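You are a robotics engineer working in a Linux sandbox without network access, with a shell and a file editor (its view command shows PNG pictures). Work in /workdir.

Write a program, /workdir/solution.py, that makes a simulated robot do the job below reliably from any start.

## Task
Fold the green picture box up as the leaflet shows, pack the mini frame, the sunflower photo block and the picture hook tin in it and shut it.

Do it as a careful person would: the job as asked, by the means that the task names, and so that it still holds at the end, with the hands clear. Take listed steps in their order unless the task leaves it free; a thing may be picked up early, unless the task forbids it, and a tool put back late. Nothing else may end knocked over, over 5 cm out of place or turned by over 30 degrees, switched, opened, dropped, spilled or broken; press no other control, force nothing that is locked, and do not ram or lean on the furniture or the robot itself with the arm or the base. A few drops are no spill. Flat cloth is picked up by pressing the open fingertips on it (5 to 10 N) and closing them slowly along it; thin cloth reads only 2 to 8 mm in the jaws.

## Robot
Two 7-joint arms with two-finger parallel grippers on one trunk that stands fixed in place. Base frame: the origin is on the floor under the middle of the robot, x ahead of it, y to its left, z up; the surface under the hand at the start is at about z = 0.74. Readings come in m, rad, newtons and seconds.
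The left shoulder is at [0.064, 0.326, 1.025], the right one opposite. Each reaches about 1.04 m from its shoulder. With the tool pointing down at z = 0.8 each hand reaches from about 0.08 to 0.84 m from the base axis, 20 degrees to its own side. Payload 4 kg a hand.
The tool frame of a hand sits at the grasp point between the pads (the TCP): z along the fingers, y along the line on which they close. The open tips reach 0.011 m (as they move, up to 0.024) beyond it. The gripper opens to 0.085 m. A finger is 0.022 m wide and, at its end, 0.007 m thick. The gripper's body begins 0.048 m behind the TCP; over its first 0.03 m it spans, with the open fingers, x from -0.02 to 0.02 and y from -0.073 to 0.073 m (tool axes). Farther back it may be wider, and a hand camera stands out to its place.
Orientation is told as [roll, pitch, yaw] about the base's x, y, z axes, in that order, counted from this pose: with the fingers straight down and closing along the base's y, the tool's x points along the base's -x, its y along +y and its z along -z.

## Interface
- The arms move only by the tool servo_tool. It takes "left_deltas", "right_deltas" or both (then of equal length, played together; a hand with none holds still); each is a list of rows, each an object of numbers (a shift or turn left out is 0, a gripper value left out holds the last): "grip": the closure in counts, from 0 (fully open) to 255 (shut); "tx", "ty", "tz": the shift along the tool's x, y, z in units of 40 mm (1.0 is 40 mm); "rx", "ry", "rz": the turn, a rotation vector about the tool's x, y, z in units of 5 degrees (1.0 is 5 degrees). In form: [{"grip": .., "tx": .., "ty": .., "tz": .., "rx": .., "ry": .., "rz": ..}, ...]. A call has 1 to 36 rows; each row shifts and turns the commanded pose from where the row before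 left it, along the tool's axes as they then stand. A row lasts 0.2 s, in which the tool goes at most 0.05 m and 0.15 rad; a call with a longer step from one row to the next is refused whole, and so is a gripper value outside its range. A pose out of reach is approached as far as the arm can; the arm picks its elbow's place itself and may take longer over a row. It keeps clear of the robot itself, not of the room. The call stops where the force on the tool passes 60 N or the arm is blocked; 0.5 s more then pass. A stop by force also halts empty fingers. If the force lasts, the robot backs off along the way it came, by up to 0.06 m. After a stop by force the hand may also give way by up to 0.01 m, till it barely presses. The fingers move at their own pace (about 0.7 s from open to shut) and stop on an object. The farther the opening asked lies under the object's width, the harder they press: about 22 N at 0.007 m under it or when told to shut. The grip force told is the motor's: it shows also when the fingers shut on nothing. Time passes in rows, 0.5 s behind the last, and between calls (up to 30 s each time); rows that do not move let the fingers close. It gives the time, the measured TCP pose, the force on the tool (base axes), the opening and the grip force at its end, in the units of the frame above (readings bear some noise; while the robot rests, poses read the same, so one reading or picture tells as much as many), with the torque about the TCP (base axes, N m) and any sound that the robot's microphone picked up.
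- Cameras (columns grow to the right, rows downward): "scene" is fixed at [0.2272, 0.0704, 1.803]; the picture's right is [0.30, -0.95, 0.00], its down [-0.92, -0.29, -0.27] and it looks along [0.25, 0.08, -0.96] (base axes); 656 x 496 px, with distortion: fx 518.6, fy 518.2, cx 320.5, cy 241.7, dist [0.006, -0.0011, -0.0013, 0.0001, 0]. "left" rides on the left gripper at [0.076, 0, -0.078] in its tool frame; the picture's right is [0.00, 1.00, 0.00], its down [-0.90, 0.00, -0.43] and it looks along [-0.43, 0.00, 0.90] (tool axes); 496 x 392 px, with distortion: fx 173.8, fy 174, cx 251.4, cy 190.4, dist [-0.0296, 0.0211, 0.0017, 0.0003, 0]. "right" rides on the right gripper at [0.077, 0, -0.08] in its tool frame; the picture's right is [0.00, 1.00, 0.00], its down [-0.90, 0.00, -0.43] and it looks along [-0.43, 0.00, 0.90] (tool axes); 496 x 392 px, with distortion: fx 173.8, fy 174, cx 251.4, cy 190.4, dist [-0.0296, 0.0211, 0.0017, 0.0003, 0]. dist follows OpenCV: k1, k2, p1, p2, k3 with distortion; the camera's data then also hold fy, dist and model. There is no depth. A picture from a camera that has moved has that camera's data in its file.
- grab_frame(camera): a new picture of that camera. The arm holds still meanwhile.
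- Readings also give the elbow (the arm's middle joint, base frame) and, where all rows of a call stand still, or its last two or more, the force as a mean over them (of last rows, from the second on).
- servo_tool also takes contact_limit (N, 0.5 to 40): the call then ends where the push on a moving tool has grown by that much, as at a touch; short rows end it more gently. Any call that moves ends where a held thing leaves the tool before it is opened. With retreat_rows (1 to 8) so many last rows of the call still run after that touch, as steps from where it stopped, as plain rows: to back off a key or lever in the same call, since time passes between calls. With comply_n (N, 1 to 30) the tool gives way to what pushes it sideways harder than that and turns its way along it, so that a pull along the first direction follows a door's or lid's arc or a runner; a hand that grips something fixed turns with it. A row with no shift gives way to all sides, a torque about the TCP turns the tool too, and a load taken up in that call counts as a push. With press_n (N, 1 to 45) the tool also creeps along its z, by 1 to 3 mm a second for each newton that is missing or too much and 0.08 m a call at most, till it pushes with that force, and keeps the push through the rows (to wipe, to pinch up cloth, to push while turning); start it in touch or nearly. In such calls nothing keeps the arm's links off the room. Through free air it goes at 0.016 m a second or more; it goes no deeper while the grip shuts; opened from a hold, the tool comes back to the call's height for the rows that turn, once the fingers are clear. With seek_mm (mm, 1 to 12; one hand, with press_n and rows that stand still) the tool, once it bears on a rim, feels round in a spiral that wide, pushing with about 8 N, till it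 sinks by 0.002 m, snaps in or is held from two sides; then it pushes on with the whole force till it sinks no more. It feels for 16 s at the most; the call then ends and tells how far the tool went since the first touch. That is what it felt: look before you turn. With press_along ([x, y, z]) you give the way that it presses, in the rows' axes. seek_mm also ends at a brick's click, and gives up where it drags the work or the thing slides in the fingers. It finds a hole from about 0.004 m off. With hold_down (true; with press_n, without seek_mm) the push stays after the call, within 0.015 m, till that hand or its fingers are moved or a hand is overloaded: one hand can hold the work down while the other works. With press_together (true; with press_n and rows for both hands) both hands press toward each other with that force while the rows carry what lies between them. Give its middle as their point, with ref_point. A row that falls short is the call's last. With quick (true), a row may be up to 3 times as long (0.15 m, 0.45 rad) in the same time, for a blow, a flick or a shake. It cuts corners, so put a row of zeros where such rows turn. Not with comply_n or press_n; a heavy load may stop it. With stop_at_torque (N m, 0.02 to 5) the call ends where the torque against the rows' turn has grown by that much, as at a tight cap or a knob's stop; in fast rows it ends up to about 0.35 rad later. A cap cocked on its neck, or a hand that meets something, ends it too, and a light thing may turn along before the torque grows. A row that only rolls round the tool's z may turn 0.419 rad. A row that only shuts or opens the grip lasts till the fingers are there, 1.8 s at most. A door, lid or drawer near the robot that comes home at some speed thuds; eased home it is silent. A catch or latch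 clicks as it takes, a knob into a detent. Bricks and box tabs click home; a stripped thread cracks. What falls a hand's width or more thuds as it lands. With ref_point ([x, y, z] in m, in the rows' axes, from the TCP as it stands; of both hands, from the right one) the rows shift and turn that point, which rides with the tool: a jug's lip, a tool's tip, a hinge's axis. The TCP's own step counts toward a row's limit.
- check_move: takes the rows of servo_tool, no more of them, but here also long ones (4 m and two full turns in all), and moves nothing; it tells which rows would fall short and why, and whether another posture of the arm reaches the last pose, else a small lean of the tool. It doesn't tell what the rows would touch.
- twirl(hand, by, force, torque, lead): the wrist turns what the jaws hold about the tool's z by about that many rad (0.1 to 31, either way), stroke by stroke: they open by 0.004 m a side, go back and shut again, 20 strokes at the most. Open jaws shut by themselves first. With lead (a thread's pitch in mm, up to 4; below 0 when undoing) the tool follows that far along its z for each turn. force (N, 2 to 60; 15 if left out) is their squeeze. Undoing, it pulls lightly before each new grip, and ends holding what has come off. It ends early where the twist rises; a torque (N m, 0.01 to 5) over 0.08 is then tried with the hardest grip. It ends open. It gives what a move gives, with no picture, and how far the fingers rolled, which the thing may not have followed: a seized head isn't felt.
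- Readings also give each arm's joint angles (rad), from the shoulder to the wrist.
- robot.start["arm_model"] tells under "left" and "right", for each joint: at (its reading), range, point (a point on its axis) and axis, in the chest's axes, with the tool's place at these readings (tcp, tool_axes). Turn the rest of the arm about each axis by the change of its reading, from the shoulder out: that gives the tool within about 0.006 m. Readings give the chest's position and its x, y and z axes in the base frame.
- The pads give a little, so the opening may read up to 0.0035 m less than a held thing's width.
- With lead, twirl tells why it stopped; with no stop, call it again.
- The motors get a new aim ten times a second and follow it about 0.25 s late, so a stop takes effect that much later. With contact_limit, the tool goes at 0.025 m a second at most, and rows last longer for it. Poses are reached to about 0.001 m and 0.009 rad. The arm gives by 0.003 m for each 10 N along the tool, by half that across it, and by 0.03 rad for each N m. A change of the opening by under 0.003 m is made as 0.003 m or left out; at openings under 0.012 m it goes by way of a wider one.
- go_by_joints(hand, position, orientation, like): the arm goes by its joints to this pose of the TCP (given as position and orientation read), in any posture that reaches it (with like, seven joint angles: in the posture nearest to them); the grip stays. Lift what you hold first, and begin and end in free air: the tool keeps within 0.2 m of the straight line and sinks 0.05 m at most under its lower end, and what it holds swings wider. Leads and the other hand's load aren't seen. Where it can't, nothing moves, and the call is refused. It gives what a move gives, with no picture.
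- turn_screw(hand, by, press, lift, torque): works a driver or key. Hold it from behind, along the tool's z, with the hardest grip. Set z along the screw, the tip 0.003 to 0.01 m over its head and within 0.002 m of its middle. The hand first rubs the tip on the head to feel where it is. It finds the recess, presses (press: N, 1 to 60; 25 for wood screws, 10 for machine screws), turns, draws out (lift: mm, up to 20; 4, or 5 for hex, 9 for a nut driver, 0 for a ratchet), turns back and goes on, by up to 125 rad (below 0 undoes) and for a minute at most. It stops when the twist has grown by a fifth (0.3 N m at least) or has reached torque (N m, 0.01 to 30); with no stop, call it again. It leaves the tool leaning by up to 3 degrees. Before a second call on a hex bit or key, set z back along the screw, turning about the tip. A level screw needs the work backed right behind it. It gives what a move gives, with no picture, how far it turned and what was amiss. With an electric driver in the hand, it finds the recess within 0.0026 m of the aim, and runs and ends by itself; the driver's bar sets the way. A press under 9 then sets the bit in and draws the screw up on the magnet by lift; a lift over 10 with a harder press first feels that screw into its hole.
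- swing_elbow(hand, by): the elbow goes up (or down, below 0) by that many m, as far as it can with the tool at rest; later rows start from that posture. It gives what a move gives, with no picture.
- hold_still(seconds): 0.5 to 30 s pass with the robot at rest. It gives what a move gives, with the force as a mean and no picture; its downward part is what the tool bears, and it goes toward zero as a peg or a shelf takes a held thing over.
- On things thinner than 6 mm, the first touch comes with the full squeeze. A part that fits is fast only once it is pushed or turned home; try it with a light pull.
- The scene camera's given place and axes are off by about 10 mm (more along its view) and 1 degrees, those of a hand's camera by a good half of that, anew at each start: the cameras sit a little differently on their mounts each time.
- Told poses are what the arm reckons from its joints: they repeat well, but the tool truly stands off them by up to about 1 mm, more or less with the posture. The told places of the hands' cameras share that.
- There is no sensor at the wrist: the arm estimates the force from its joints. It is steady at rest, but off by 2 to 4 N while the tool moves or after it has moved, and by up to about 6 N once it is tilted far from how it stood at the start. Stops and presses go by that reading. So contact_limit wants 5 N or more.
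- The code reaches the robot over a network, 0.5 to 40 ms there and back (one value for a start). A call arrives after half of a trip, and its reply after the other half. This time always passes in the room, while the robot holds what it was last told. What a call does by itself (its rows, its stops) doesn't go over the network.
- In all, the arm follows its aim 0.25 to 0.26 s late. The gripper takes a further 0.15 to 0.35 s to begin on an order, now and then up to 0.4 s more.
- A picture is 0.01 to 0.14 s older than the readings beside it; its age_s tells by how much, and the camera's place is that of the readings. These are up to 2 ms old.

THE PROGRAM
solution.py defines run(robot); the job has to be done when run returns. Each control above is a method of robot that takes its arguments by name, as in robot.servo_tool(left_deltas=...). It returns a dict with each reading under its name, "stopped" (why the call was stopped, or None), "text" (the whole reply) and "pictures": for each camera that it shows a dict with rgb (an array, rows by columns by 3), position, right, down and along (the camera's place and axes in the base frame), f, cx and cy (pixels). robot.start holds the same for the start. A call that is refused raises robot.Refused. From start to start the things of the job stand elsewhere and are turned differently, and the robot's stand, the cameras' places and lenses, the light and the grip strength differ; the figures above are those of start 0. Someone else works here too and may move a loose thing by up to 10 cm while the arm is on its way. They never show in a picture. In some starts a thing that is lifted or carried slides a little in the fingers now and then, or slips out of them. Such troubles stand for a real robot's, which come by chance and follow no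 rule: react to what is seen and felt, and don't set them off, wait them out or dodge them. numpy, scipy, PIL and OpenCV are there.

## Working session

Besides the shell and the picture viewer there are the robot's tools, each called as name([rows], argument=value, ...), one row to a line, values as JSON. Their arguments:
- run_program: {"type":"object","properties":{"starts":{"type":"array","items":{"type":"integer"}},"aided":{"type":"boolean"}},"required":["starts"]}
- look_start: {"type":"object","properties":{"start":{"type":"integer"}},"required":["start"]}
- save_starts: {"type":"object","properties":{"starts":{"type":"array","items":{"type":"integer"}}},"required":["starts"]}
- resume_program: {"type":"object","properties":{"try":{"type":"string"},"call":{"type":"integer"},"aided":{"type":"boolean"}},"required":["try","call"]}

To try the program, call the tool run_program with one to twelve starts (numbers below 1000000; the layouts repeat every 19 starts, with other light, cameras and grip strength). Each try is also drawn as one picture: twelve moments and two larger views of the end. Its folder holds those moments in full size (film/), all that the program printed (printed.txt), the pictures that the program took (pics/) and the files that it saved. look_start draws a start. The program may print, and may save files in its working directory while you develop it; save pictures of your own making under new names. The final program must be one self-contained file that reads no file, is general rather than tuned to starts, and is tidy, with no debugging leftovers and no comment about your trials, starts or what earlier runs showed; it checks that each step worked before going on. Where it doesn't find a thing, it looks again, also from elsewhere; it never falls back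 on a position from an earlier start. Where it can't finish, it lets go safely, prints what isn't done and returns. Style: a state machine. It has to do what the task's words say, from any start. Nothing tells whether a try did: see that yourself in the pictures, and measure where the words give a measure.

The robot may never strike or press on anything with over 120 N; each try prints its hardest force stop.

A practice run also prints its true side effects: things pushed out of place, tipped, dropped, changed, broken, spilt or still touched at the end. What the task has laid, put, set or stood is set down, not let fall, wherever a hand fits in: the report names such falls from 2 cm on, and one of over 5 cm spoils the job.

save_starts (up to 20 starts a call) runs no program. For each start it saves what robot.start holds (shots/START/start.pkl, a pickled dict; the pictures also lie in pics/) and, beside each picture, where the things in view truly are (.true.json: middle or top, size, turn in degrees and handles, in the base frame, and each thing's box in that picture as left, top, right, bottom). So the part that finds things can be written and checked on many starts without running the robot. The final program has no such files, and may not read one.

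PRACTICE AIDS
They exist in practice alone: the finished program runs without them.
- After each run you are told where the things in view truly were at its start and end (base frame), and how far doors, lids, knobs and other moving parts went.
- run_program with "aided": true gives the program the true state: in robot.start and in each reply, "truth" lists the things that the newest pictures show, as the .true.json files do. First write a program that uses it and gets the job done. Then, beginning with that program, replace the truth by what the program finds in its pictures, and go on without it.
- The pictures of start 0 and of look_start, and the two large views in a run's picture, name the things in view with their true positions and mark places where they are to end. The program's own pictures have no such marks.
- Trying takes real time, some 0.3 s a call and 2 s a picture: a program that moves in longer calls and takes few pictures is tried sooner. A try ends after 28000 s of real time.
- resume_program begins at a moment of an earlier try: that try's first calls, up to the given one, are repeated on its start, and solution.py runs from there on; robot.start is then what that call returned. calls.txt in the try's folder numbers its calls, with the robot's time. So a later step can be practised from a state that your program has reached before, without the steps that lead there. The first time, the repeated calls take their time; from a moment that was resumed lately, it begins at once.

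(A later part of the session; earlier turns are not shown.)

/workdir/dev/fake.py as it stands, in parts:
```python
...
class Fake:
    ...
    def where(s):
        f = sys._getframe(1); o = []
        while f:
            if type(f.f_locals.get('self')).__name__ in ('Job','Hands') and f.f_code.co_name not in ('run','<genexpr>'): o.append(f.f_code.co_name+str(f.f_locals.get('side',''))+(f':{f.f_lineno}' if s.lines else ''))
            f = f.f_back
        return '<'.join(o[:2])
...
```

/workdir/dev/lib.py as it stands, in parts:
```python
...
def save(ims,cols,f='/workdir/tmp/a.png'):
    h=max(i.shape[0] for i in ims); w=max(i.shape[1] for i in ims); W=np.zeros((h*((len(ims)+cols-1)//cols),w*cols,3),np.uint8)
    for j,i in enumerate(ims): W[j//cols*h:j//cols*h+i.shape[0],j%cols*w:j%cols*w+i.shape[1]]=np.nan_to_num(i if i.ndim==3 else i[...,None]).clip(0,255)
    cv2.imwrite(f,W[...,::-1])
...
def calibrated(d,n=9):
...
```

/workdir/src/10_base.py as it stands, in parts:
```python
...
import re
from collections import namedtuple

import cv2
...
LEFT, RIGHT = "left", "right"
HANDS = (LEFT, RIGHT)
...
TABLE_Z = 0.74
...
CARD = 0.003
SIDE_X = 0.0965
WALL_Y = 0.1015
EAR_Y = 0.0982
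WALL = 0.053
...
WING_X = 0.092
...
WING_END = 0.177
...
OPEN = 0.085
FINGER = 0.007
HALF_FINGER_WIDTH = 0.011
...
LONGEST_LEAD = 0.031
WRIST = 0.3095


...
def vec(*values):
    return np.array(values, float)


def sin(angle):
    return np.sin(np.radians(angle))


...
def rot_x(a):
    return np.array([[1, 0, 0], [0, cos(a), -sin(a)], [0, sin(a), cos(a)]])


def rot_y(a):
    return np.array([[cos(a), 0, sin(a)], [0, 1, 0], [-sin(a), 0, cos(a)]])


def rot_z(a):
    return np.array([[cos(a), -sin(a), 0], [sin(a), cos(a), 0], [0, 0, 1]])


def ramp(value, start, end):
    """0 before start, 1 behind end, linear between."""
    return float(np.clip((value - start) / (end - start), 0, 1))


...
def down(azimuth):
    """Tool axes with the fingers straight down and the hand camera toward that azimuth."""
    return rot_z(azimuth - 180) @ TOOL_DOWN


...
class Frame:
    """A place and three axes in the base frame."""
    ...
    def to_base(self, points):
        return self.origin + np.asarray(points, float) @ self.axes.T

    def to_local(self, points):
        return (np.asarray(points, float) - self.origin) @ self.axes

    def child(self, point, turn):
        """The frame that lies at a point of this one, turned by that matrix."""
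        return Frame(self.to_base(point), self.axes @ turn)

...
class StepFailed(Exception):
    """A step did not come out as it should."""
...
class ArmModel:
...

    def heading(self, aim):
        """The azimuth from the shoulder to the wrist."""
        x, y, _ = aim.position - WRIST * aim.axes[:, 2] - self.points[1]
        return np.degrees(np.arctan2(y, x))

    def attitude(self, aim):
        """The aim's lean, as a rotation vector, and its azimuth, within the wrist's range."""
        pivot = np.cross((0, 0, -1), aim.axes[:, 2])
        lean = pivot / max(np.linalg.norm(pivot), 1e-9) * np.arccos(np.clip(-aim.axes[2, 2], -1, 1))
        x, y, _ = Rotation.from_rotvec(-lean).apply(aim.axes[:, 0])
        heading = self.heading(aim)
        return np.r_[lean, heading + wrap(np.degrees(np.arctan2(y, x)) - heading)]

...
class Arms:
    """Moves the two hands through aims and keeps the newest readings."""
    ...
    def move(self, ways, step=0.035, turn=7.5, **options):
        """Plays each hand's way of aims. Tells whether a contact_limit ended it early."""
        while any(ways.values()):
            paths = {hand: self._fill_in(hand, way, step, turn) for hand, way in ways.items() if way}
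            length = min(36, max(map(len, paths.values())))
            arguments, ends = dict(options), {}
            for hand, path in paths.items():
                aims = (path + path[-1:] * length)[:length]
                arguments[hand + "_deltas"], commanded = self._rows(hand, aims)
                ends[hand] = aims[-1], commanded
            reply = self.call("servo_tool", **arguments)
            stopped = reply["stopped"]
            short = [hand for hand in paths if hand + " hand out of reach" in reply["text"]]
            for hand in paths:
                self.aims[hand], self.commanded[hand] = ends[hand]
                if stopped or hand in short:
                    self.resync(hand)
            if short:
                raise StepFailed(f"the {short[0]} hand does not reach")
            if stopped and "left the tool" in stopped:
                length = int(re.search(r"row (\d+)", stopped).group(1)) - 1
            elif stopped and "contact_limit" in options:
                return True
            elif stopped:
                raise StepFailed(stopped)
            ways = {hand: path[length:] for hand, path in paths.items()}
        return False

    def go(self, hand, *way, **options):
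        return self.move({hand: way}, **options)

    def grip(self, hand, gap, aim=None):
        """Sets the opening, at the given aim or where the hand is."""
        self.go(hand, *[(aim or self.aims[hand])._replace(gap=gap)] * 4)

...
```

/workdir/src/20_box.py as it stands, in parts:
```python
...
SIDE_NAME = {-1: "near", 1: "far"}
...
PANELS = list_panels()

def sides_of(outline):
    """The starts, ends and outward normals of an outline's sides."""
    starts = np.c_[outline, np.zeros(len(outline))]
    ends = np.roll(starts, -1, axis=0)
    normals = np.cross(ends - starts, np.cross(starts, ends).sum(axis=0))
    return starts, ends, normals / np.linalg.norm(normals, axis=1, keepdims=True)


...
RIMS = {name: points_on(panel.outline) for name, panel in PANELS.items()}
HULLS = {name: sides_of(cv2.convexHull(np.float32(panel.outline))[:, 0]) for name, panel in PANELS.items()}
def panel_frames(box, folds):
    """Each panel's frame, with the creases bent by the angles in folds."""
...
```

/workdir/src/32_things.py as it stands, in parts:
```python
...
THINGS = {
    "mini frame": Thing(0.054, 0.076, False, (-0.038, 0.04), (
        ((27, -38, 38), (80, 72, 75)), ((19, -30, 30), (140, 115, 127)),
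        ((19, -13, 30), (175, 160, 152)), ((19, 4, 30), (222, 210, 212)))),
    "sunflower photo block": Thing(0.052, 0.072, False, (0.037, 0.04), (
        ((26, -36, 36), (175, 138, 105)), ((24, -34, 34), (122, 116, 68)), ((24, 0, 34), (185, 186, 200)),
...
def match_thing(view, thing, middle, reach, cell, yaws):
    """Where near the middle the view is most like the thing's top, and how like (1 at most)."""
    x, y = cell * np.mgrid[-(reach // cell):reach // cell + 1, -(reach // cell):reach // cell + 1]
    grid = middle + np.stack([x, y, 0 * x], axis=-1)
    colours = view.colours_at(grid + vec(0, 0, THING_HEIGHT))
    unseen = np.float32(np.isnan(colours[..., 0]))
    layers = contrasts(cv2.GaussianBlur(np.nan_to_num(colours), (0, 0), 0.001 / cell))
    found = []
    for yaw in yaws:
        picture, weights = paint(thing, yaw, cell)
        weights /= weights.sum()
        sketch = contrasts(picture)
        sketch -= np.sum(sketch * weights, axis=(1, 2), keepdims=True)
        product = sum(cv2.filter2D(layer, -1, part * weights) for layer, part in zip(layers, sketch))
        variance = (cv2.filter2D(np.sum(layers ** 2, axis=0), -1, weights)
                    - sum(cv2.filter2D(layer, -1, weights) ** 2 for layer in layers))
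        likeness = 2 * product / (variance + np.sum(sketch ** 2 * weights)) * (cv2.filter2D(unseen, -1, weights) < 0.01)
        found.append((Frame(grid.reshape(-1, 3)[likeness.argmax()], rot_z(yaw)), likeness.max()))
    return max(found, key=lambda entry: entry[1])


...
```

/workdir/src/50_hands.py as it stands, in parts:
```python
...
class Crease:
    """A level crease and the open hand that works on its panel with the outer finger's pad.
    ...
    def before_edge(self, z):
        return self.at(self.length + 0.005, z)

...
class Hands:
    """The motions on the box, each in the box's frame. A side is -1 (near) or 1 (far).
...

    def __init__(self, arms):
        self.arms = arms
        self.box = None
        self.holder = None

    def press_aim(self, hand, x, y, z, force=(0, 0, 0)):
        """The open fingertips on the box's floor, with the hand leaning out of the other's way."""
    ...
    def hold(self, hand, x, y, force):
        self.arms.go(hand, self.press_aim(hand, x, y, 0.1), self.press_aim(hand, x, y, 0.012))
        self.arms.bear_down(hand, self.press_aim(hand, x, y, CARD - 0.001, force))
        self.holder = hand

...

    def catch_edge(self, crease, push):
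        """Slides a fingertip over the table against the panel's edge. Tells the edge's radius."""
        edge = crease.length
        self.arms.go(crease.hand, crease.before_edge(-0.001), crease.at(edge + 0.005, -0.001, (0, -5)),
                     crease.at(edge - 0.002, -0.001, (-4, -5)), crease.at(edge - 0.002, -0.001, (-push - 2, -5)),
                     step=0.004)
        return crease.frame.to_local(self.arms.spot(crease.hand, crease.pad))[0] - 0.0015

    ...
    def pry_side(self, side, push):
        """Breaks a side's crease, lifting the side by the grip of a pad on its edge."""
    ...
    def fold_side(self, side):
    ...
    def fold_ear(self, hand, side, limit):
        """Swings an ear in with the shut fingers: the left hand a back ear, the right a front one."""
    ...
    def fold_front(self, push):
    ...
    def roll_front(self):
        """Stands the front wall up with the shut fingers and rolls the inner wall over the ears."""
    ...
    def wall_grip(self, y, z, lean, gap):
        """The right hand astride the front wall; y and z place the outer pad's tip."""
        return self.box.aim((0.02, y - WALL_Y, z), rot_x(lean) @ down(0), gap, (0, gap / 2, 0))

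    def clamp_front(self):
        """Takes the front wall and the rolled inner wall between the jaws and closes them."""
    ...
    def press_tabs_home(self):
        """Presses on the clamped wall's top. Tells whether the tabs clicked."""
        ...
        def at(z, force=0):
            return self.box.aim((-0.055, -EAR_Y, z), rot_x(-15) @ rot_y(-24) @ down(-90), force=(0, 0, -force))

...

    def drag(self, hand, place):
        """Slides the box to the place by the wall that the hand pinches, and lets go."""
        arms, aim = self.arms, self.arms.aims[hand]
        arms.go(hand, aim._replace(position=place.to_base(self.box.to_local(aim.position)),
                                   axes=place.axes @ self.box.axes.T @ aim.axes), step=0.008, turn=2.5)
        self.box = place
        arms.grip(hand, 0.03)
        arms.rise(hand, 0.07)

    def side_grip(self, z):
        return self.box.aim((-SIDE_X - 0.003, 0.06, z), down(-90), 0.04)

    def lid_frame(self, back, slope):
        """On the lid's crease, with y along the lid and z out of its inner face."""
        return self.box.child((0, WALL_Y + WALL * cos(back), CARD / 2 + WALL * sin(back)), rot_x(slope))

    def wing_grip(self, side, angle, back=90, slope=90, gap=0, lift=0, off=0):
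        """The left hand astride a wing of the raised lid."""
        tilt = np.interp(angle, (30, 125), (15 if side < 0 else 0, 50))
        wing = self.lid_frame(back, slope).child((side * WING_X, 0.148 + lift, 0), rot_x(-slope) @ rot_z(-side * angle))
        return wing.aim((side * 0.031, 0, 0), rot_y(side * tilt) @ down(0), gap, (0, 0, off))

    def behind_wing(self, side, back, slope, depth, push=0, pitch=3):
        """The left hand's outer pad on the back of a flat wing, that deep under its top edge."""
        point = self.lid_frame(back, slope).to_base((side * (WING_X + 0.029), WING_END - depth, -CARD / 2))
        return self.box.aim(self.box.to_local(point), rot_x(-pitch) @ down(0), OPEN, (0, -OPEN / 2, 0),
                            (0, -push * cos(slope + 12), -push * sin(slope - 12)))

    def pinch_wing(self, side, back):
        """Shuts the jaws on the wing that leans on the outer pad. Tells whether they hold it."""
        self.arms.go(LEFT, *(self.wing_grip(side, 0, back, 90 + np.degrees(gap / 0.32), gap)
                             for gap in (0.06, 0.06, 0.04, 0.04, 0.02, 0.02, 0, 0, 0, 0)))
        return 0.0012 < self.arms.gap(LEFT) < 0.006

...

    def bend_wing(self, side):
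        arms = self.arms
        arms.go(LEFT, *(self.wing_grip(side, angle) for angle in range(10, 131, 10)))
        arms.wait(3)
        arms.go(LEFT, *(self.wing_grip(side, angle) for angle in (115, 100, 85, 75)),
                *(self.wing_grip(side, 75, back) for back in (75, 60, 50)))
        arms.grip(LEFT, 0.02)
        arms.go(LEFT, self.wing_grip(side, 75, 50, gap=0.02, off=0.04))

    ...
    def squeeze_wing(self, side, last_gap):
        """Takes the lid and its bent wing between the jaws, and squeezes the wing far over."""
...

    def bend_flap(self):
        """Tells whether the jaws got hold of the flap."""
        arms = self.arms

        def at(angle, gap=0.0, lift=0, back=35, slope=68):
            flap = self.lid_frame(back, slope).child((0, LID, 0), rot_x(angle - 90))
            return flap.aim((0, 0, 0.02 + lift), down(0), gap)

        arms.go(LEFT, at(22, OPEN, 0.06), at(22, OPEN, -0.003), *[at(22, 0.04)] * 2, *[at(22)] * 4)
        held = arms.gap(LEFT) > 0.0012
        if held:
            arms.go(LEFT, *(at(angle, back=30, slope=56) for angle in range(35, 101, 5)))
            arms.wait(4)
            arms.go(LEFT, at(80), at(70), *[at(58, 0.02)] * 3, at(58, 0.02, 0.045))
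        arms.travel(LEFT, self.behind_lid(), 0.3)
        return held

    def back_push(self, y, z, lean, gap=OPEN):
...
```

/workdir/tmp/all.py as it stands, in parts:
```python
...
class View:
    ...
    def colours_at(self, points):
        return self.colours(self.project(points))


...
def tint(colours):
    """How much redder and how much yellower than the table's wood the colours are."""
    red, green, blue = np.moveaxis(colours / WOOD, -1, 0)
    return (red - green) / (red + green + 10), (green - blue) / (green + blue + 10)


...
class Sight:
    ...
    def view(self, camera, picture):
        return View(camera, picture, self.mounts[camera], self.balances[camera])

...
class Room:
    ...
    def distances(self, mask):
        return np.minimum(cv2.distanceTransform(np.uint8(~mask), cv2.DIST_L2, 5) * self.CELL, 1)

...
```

```bash
cd /workdir && cat > src/35_room.py <<'E'


# ---------------------------------------------------------------- the room

def oblong_distance(frame, half_sizes, points):
    """How far the points lie outside an oblong on the table, seen from above."""
    beyond = np.abs(frame.to_local(points)[..., :2]) - half_sizes
    return np.linalg.norm(np.maximum(beyond, 0), axis=-1) + np.minimum(beyond.max(axis=-1), 0)


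class Room:
    """A map of the table: its front edge, the wall to its left, and what stands on it."""

    CELL = 0.004
    CORNER = vec(0.16, -0.6)
    GRID = np.stack(np.meshgrid(np.arange(CORNER[0], 1.05, CELL), np.arange(CORNER[1], 0.9, CELL), [TABLE_Z],
                                indexing="ij"), axis=-1)[:, :, 0]

    def __init__(self, views, blank, things):
        self.things = things
        colours = np.array([view.colours_at(self.GRID) for view in views])
        known = np.uint8(self.to_things(self.GRID) < 0.012)
        for name, frame in panel_frames(blank, {}).items():
            cv2.fillConvexPoly(known, self.cells(frame.to_base(HULLS[name][0]))[:, ::-1], 1)
        known = cv2.dilate(known, np.ones((5, 5), np.uint8)) > 0
        self.edge = self.find_edge(colours, known, blank)
        x, y = self.GRID[:, 0, 0], self.GRID[0, :, 1]
        wooden = (np.hypot(*tint(colours)) < 0.045).sum(axis=0) > 0.2 * np.isfinite(colours[..., 0]).sum(axis=0)
        taken = np.uint8(~wooden & ~known & (x[:, None] > self.edge + 0.01))
        taken = cv2.morphologyEx(taken, cv2.MORPH_CLOSE, np.ones((3, 3), np.uint8))
        taken = cv2.morphologyEx(taken, cv2.MORPH_OPEN, np.ones((6, 6), np.uint8))
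        walled = (taken[np.abs(x - self.edge - 0.16) < 0.14].mean(axis=0) > 0.5) & (y > blank.origin[1] + 0.3)
        self.wall = y[walled].min(initial=y[-1])
        taken[:, y > self.wall] = 1
        outside, inside = (cv2.distanceTransform(mask, cv2.DIST_L2, 5) for mask in (1 - taken, taken))
        self.distances = (outside - inside) * self.CELL

    def cells(self, points):
        cells = np.round((points[..., :2] - self.CORNER) / self.CELL)
        return np.int32(np.clip(cells, 0, np.array(self.GRID.shape[:2]) - 1))

    def find_edge(self, colours, known, blank):
        """The edge is the one line in front of the box that all views see in the same place."""
        shades = np.log(np.where(known[..., None], np.nan, colours) + 10)
        steps = (shades[:, 2:] - shades[:, :-2])[:, :, np.abs(self.GRID[0, :, 1] - blank.origin[1] - 0.05) < 0.42]
        lines = np.nan_to_num(np.minimum(np.linalg.norm(steps, axis=-1), 0.3)).sum(axis=2)
        lines = np.log((lines + 1) / (np.isfinite(steps[..., 0]).sum(axis=2) + 20)).mean(axis=0)
        lines -= np.convolve(lines, np.ones(9) / 9, "same")
        x = self.GRID[1:-1, 0, 0]
        return x[np.argmax(lines * (x > 0.19) * (x < blank.origin[0] - 0.05))]

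    def to_others(self, points):
        """How far the points are from the wall and from what is not part of the job."""
        cells = self.cells(points)
        return self.distances[cells[..., 0], cells[..., 1]]

    def to_things(self, points, but=None):
        """How far the points are from the things to pack."""
        return np.min([np.ones(points.shape[:-1])]
                      + [oblong_distance(place, vec(THINGS[name].width, THINGS[name].length) / 2, points)
                         for name, place in self.things.items() if name != but], axis=0)
E
python3 - <<'E'
s=open('/workdir/src/50_hands.py').read()
s=s.replace('''    def __init__(self, arms):
        self.arms = arms
        self.box = None
''','''    def __init__(self, arms, box=None):
        self.arms = arms
        self.box = box
''')
s=s.replace('''        self.arms.go(hand, self.press_aim(hand, x, y, 0.1), self.press_aim(hand, x, y, 0.012))
''','''        self.arms.travel(hand, self.press_aim(hand, x, y, 0.012), 0.1)
''')
s=s.replace('''    def catch_edge(self''','''    def stand_by(self, hand, height=0.11):
        """Takes the hand to its own end of the box."""
        y, lean = (0.14, 0) if hand == LEFT else (-0.19, 15)
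        self.arms.travel(hand, self.box.aim((0, y, 0.13), rot_x(lean) @ down(0), OPEN), height)

    def catch_edge(self''')
s=s.replace("self.box.aim((0.02, y - WALL_Y, z), rot_x(lean)","self.box.aim((0.025, y - WALL_Y, z), rot_x(lean)")
s=s.replace("(-0.055, -EAR_Y, z), rot_x(-15) @ rot_y(-24)","(-0.052, -EAR_Y, z), rot_x(-20) @ rot_y(-15)")
a=s.index('    def drag(self'); b=s.index('    def lid_frame')
s=s[:a]+'''    def drag(self, hand, place):
        """Slides the box to the place: the left hand by the near side, the right by the front wall."""
        arms = self.arms
        point, axes = ((-SIDE_X - 0.003, 0.06, 0.025), down(-90)) if hand == LEFT else ((0, -EAR_Y, 0.025), down(0))
        arms.travel(hand, self.box.aim(point, axes)._replace(gap=0.04), 0.08)
        arms.grip(hand, 0)
        if arms.gap(hand) < 0.0012:
            raise StepFailed("the jaws missed the box's wall")
        arms.go(hand, place.aim(point, axes), step=0.008, turn=2.5)
        self.box = place
        arms.grip(hand, 0.03)
        self.stand_by(hand)

'''+s[b:]
a=s.index('    def pinch_wing'); b=s.index('    def bend_wing')
s=s[:a]+'''    def take_wing(self, side, back, slope, push):
        """Stands the lid up by the end of a flat wing, pinches the wing and raises the back wall."""
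        arms, short = self.arms, 0

        def back_at(angle):
            return back + min(0.36 * (angle - slope), 9)

        def at(angle):
            depth = short + np.interp(angle, (0, 25, 45, 90), (0, 0.0015, 0.006, 0.016))
            return self.behind_wing(side, back_at(angle), angle, depth, push * ramp(angle, 60, 40),
                                    np.interp(angle, (10, 40, 60, 90), (3, 14, 14, 0)) * ramp(slope, 55, 40))

        if slope < 5:
            crease = Crease(self.box.child((side * (WING_X + 0.029), WALL_Y + WALL, 0), rot_z(90)), LEFT, -1, WING_END)
            arms.travel(LEFT, crease.before_edge(0.012), 0.08)
            back, slope, short = 0, 0, WING_END - self.catch_edge(crease, push - 1)
        else:
            short, first = 0.004, at(slope)
            behind = first.position + self.box.axes @ (0, 0.03, -0.008)
            arms.travel(LEFT, first._replace(position=behind, force=np.zeros(3)), 0.08 + 0.23 * sin(slope))
        for angles in ((0, 0.5, 1.5, 4, 8, 13, 19, 25), (31, 38, 45, 52), (60, 68, 76, 83, 90)):
            arms.go(LEFT, *(at(angle) for angle in angles if angle >= slope))
        back = back_at(90)
        arms.go(LEFT, *(self.wing_grip(side, 0, back, 90 + np.degrees(gap / 0.32), gap)
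                        for gap in (0.06, 0.06, 0.04, 0.04, 0.02, 0.02, 0, 0, 0, 0)))
        if not 0.0012 < arms.gap(LEFT) < 0.006:
            raise StepFailed("the jaws missed the wing")
        arms.go(LEFT, *(self.wing_grip(side, 0, angle, lift=0.003) for angle in np.arange(90, back, -5)[::-1]))

'''+s[b:]
s=s.replace('''        """Tells whether the jaws got hold of the flap."""
''','')
s=s.replace('''        held = arms.gap(LEFT) > 0.0012
        if held:
''','''        if arms.gap(LEFT) > 0.0012:
''').replace('''        return held
''','')
s=s.replace("def bend_flap(self):","def bend_flap(self, rest_back, rest_slope):").replace("back=35, slope=68):","back=rest_back, slope=rest_slope):")
s=s.replace("arms.go(LEFT, at(22, OPEN, 0.06), at(22, OPEN, -0.003)","arms.travel(LEFT, at(22, OPEN, 0.06), 0.29)\n        arms.go(LEFT, at(22, OPEN, -0.003)")
open('/workdir/src/50_hands.py','w').write(s)

s=open('/workdir/src/10_base.py').read()
s=s.replace("from collections import namedtuple\n","from collections import Counter, namedtuple\nfrom enum import Enum\nfrom itertools import product\n")
s=s.replace("WRIST = 0.3095\n","UPPER_ARM, FOREARM, WRIST = 0.4208, 0.3143, 0.3095\n")
s=s.replace('''    def heading(self, aim):''','''    def strain(self, positions, directions):
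        """How near the arm is to its limits (0: at ease, 1: at one) with the tool there."""
        reach = positions - WRIST * directions - self.points[1]
        stretch = np.linalg.norm(reach, axis=-1)
        reach /= stretch[..., None]
        along = np.clip((stretch ** 2 + FOREARM ** 2 - UPPER_ARM ** 2) / (2 * stretch * FOREARM), -1, 1)
        outward = np.sum(reach * directions, axis=-1)
        upward = (directions[..., 2] - reach[..., 2] * outward) / np.sqrt(1 - reach[..., 2] ** 2)
        bend = np.arccos(np.clip(along * outward - np.sqrt(1 - along ** 2) * upward, -1, 1))
        return np.max([(stretch - 0.685) / 0.05, (0.3 - stretch) / 0.055, (bend - 1.7) / 0.4], axis=0)

    def heading(self, aim):''')
s=s.replace('''            if short:
                raise StepFailed(f"the {short[0]} hand does not reach")
''','''            for hand in short:
                if np.linalg.norm(self.pose(hand)[0] - ends[hand][0].position) > 0.01:
                    raise StepFailed(f"the {hand} hand does not reach")
''')
open('/workdir/src/10_base.py','w').write(s)
s=open('/workdir/src/32_things.py').read()
s=s.replace("product = sum(","overlap = sum(").replace("2 * product /","2 * overlap /")
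open('/workdir/src/32_things.py','w').write(s)
s=open('/workdir/src/20_box.py').read()
s=s.replace('''def sides_of(outline):''','''def carried_by(names):
    """These panels and all that hang on them."""
    carried = []
    for name, panel in PANELS.items():
        if name in names or panel.parent in carried:
            carried.append(name)
    return carried


def sides_of(outline):''')
open('/workdir/src/20_box.py','w').write(s)
E
cat > src/55_plan.py <<'E'


# ---------------------------------------------------------------- planning

class Rehearsal(Arms):
    """Arms that move nothing and only note their aims."""

    def __init__(self, robot):
        super().__init__(robot)
        self.noted = {hand: [] for hand in HANDS}

    def move(self, ways, **_):
        for hand, way in ways.items():
            self.noted[hand] += way
            self.aims[hand] = self.noted[hand][-1]

    def travel(self, hand, aim, height):
        self.go(hand, aim)

    def pose(self, hand):
        return self.aims[hand][:2] if hand in self.aims else super().pose(hand)

    def gap(self, hand):
        return CARD

    def wait(self, seconds):
        pass


def tray_work(hands):
    hands.pry_side(1, 0)
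    hands.fold_side(1)
    for hand, side in product(HANDS, SIDE_NAME):
        hands.fold_ear(hand, side, 160)
    hands.fold_front(0)
    hands.roll_front()
    hands.clamp_front()
    hands.press_tabs_home()


def lid_work(hands):
    hands.drag(RIGHT, hands.box)
    for side, rest in ((-1, 0), (1, 34)):
        hands.take_wing(side, rest, 2 * rest, 0)
        hands.bend_wing(side)
        hands.squeeze_wing(side, 0.02)
    hands.bend_flap(34, 68)


def worst(strains):
    """A cost that grows steeply as the greatest strain along the last axis nears 1."""
    return np.maximum(np.max(strains, axis=-1), 0) ** 4


def plan_place(robot, room, box, folds, work, elbow_room=0.0):
    """The place for the box at which the arms have most room for that work."""
    arms = Rehearsal(robot)
    work(Hands(arms, box))
    steps = np.array(list(product(np.arange(-10, 9) * 0.012, np.arange(-14, 6) * 0.015, range(-42, 22, 3))))
    steps = steps[np.abs(box.yaw + steps[:, 2]) < 24]

    def turned(vectors, share=1.0):
        return vectors @ Rotation.from_euler("z", -share * steps[:, 2:], degrees=True).as_matrix()

    def placed(points, share=1.0):
        return box.origin + turned(points - box.origin, share) + share * steps[:, None] * (1, 1, 0)

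    frames = panel_frames(box, folds)
    card = np.vstack([frames[name].to_base(np.vstack([HULLS[name][0], RIMS[name][0][::10]])) for name in PANELS])
    card = card[card[:, 2] < TABLE_Z + 0.03]
    outside = [name for name, place in room.things.items() if oblong_distance(box, (SIDE_X, WALL_Y), place.origin) > 0]
    costs = 0.3 * np.linalg.norm(steps / (1, 1, 400), axis=1) + 0.03 * steps.any(axis=1)
    costs += worst((room.edge + 0.035 - placed(frames["floor"].to_base(HULLS["floor"][0]))[..., 0]) / 0.045)
    for share, margin in ((0.5, 0.015), (1, 0.035)):
        costs += worst(1 - room.to_others(placed(card, share)) / margin)
        costs += worst(1 - room.to_things(placed(card, share), outside) / margin)
    for hand, aims in arms.noted.items():
        positions, axes = (np.array([aim[part] for aim in aims[::2]]) for part in (0, 1))
        tips = np.array([aim.position + finger * (aim.gap / 2 + FINGER) * aim.axes[:, 1]
                         for aim in aims for finger in (-1, 1) if aim.position[2] < TABLE_Z + 0.065])
        positions, directions = placed(positions), turned(axes[..., 2])
        costs += worst(arms.models[hand].strain(positions, directions))
        costs += worst(((positions - WRIST * directions)[..., 1] + 0.11 + elbow_room - room.wall) / 0.055)
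        costs += worst(1.2 - room.to_others(placed(tips[::3])) / 0.05)
    x, y, yaw = steps[costs.argmin()]
    return Frame(box.origin + (x, y, 0), box.axes @ rot_z(yaw))


# turn is about the upright, lean about the line on which the jaws close, slant across it.
Grasp = namedtuple("Grasp", "cost name width turn lean slant")


def grasp_aim(frame, grasp, lift=0.0, loose=0.0):
    """The hand at the thing that lies on that frame."""
    z = 0.004 + HALF_FINGER_WIDTH * abs(sin(grasp.lean)) + grasp.width / 2 * abs(sin(grasp.slant))
    axes = rot_z(grasp.turn) @ rot_x(grasp.slant) @ rot_y(grasp.lean) @ down(0)
    return frame.aim((0, 0, z + lift), axes, grasp.width)._replace(gap=min(grasp.width + loose, OPEN))


def plan_grasp(model, room, box, name):
    """The right hand's best grasp of the thing."""
    thing, place, others = THINGS[name], room.things[name], [other for other in room.things if other != name]
    body = np.array([(0, 0.073, -0.06), (0, -0.073, -0.06), (0.085, 0, -0.08), (-0.04, 0, -0.1)])
    grasps = []
    for turn, lean, slant in product(range(0, 360, 15 if thing.round else 90), range(-36, 13, 6), range(-8, 9, 4)):
        width = thing.width if turn % 180 else thing.length
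        grasp = Grasp(0, name, width, turn, lean, slant)
        aim = grasp_aim(place, grasp, loose=0.02)
        tool = Frame(aim.position, aim.axes)
        tips, knuckles = (tool.to_base([(x, y * (aim.gap / 2 + out), z) for x in (-0.011, 0.011) for y in (-1, 1)])
                          for out, z in ((FINGER, 0.015), (0.018, -0.03)))
        twist = model.attitude(aim)[-1] - model.heading(aim)
        cost = (abs(lean) / 200 + abs(slant) / 40 + (width - thing.width) * 30 + worst([abs(twist) / 40 - 3.2])
                + worst(model.strain(aim.position[None], aim.axes[None, :, 2]))
                + worst(1 - room.to_things(tips, others) / 0.012)
                + worst(1 - np.abs(oblong_distance(box, (SIDE_X, EAR_Y), np.vstack([tips, knuckles]))) / 0.015)
                + min(worst(1 - room.to_others(tool.to_base(body)) / 0.05), 2))
        grasps.append(grasp._replace(cost=cost))
    return min(grasps)
E
python3 - <<'E'
s=open('/workdir/src/35_room.py').read()
a=s.index('    def to_things')
s=s[:a]+'''    def to_things(self, points, names):
        """How far the points are from the named things to pack."""
        return np.min([np.ones(points.shape[:-1])]
                      + [oblong_distance(self.things[name], vec(THINGS[name].width, THINGS[name].length) / 2, points)
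                         for name in names], axis=0)
'''
s=s.replace("self.to_things(self.GRID)","self.to_things(self.GRID, things)")
open('/workdir/src/35_room.py','w').write(s)
E
cat > tmp/room.py <<'E'
exec(open('dev/lib.py').read()); sys.path.insert(0,'dev'); from fake import Fake
ims=[]
for d in sorted(sum((glob.glob(f'runs/{a}*') for a in sys.argv[1:]),[])):
    S,b,V,P=calibrated(d); V=V[:9]; T={}
    for p in P[:9]: T.update(p[4])
    th={n:Frame((*T[n]['centre'][:2],.74),rot_z(T[n]['yaw'])) for n in THINGS}
    R=Room(V,b,th); f=Fake(pickle.load(open(f"shots/{int(d.split('start')[1])%19}/start.pkl",'rb')))
    t=time.time(); f1={'near side':85}; p1=plan_place(f,R,b,f1,tray_work); t=time.time()-t
    f2={n:90 for n in PANELS if n not in carried_by(['back wall']) and n!='floor'}; p2=plan_place(f,R,p1,f2,lid_work)
    f3={**f2,'back wall':34,'lid':34,'near wing':90,'far wing':90,'flap':55}
    gs=[plan_grasp(Arms(f).models[RIGHT],R,p2,n) for n in THINGS]
    R.things={}; p3=plan_place(f,R,p2,f3,Hands.shut_lid)
    print(d[5:],round(R.edge,3),round(R.wall,3),*(f'({p.origin[0]:.3f},{p.origin[1]:.3f},{p.yaw:.0f})' for p in (b,p1,p2,p3)),round(t,1),*(f'{g.cost:.2f}/{g.turn}/{g.lean}/{g.slant}' for g in gs))
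    C=np.array([v.colours_at(R.GRID) for v in V]); C[C.max(-1)<62]=np.nan
    im=np.nan_to_num(np.nanmedian(C,0))
    im[(R.distances>0)&(R.distances<.005)]=(255,0,0); im[R.cells(vec(R.edge,0,0))[0],::3]=(255,255,0)
    for p,ff,c in ((p1,f1,(0,255,255)),(p2,f2,(255,255,255))):
        for n,fr in panel_frames(p,ff).items(): k=R.cells(fr.to_base(RIMS[n][0][::2])); im[k[:,0],k[:,1]]=c
    ims.append(im[::-1,::-1])
save(ims,4)
E
python3 tmp/room.py 053 2>&1 | grep -v -i "warn\|nanmedian"
```

```text
053_start1 0.352 0.644 (0.507,0.149,-6) (0.507,0.149,-6) (0.507,0.149,-6) (0.507,0.149,-6) 1.3 0.00/90/0/0 0.00/90/0/0 0.00/0/0/0
053_start2 0.3 0.644 (0.461,0.179,14) (0.485,0.179,8) (0.485,0.164,-4) (0.485,0.149,-10) 1.3 0.00/270/0/0 0.00/90/0/0 0.00/0/0/0
053_start3 0.4 0.596 (0.533,0.105,3) (0.533,0.105,3) (0.521,0.120,-3) (0.533,0.090,-3) 1.1 0.00/90/0/0 0.06/90/-12/0 0.05/135/-6/0
053_start4 0.352 0.748 (0.597,0.295,-7) (0.501,0.280,-13) (0.501,0.265,-4) (0.501,0.250,-7) 1.0 0.00/270/0/0 0.00/90/0/0 0.10/225/-18/0
053_start5 0.448 0.696 (0.647,0.175,17) (0.587,0.190,-10) (0.563,0.190,5) (0.575,0.190,2) 1.3 0.00/270/0/0 0.00/270/0/0 0.03/60/-6/0
053_start6 0.4 0.592 (0.627,0.140,10) (0.579,0.155,-8) (0.519,0.125,-2) (0.531,0.095,-2) 1.2 0.00/90/0/0 0.00/90/0/0 0.00/0/0/0
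```

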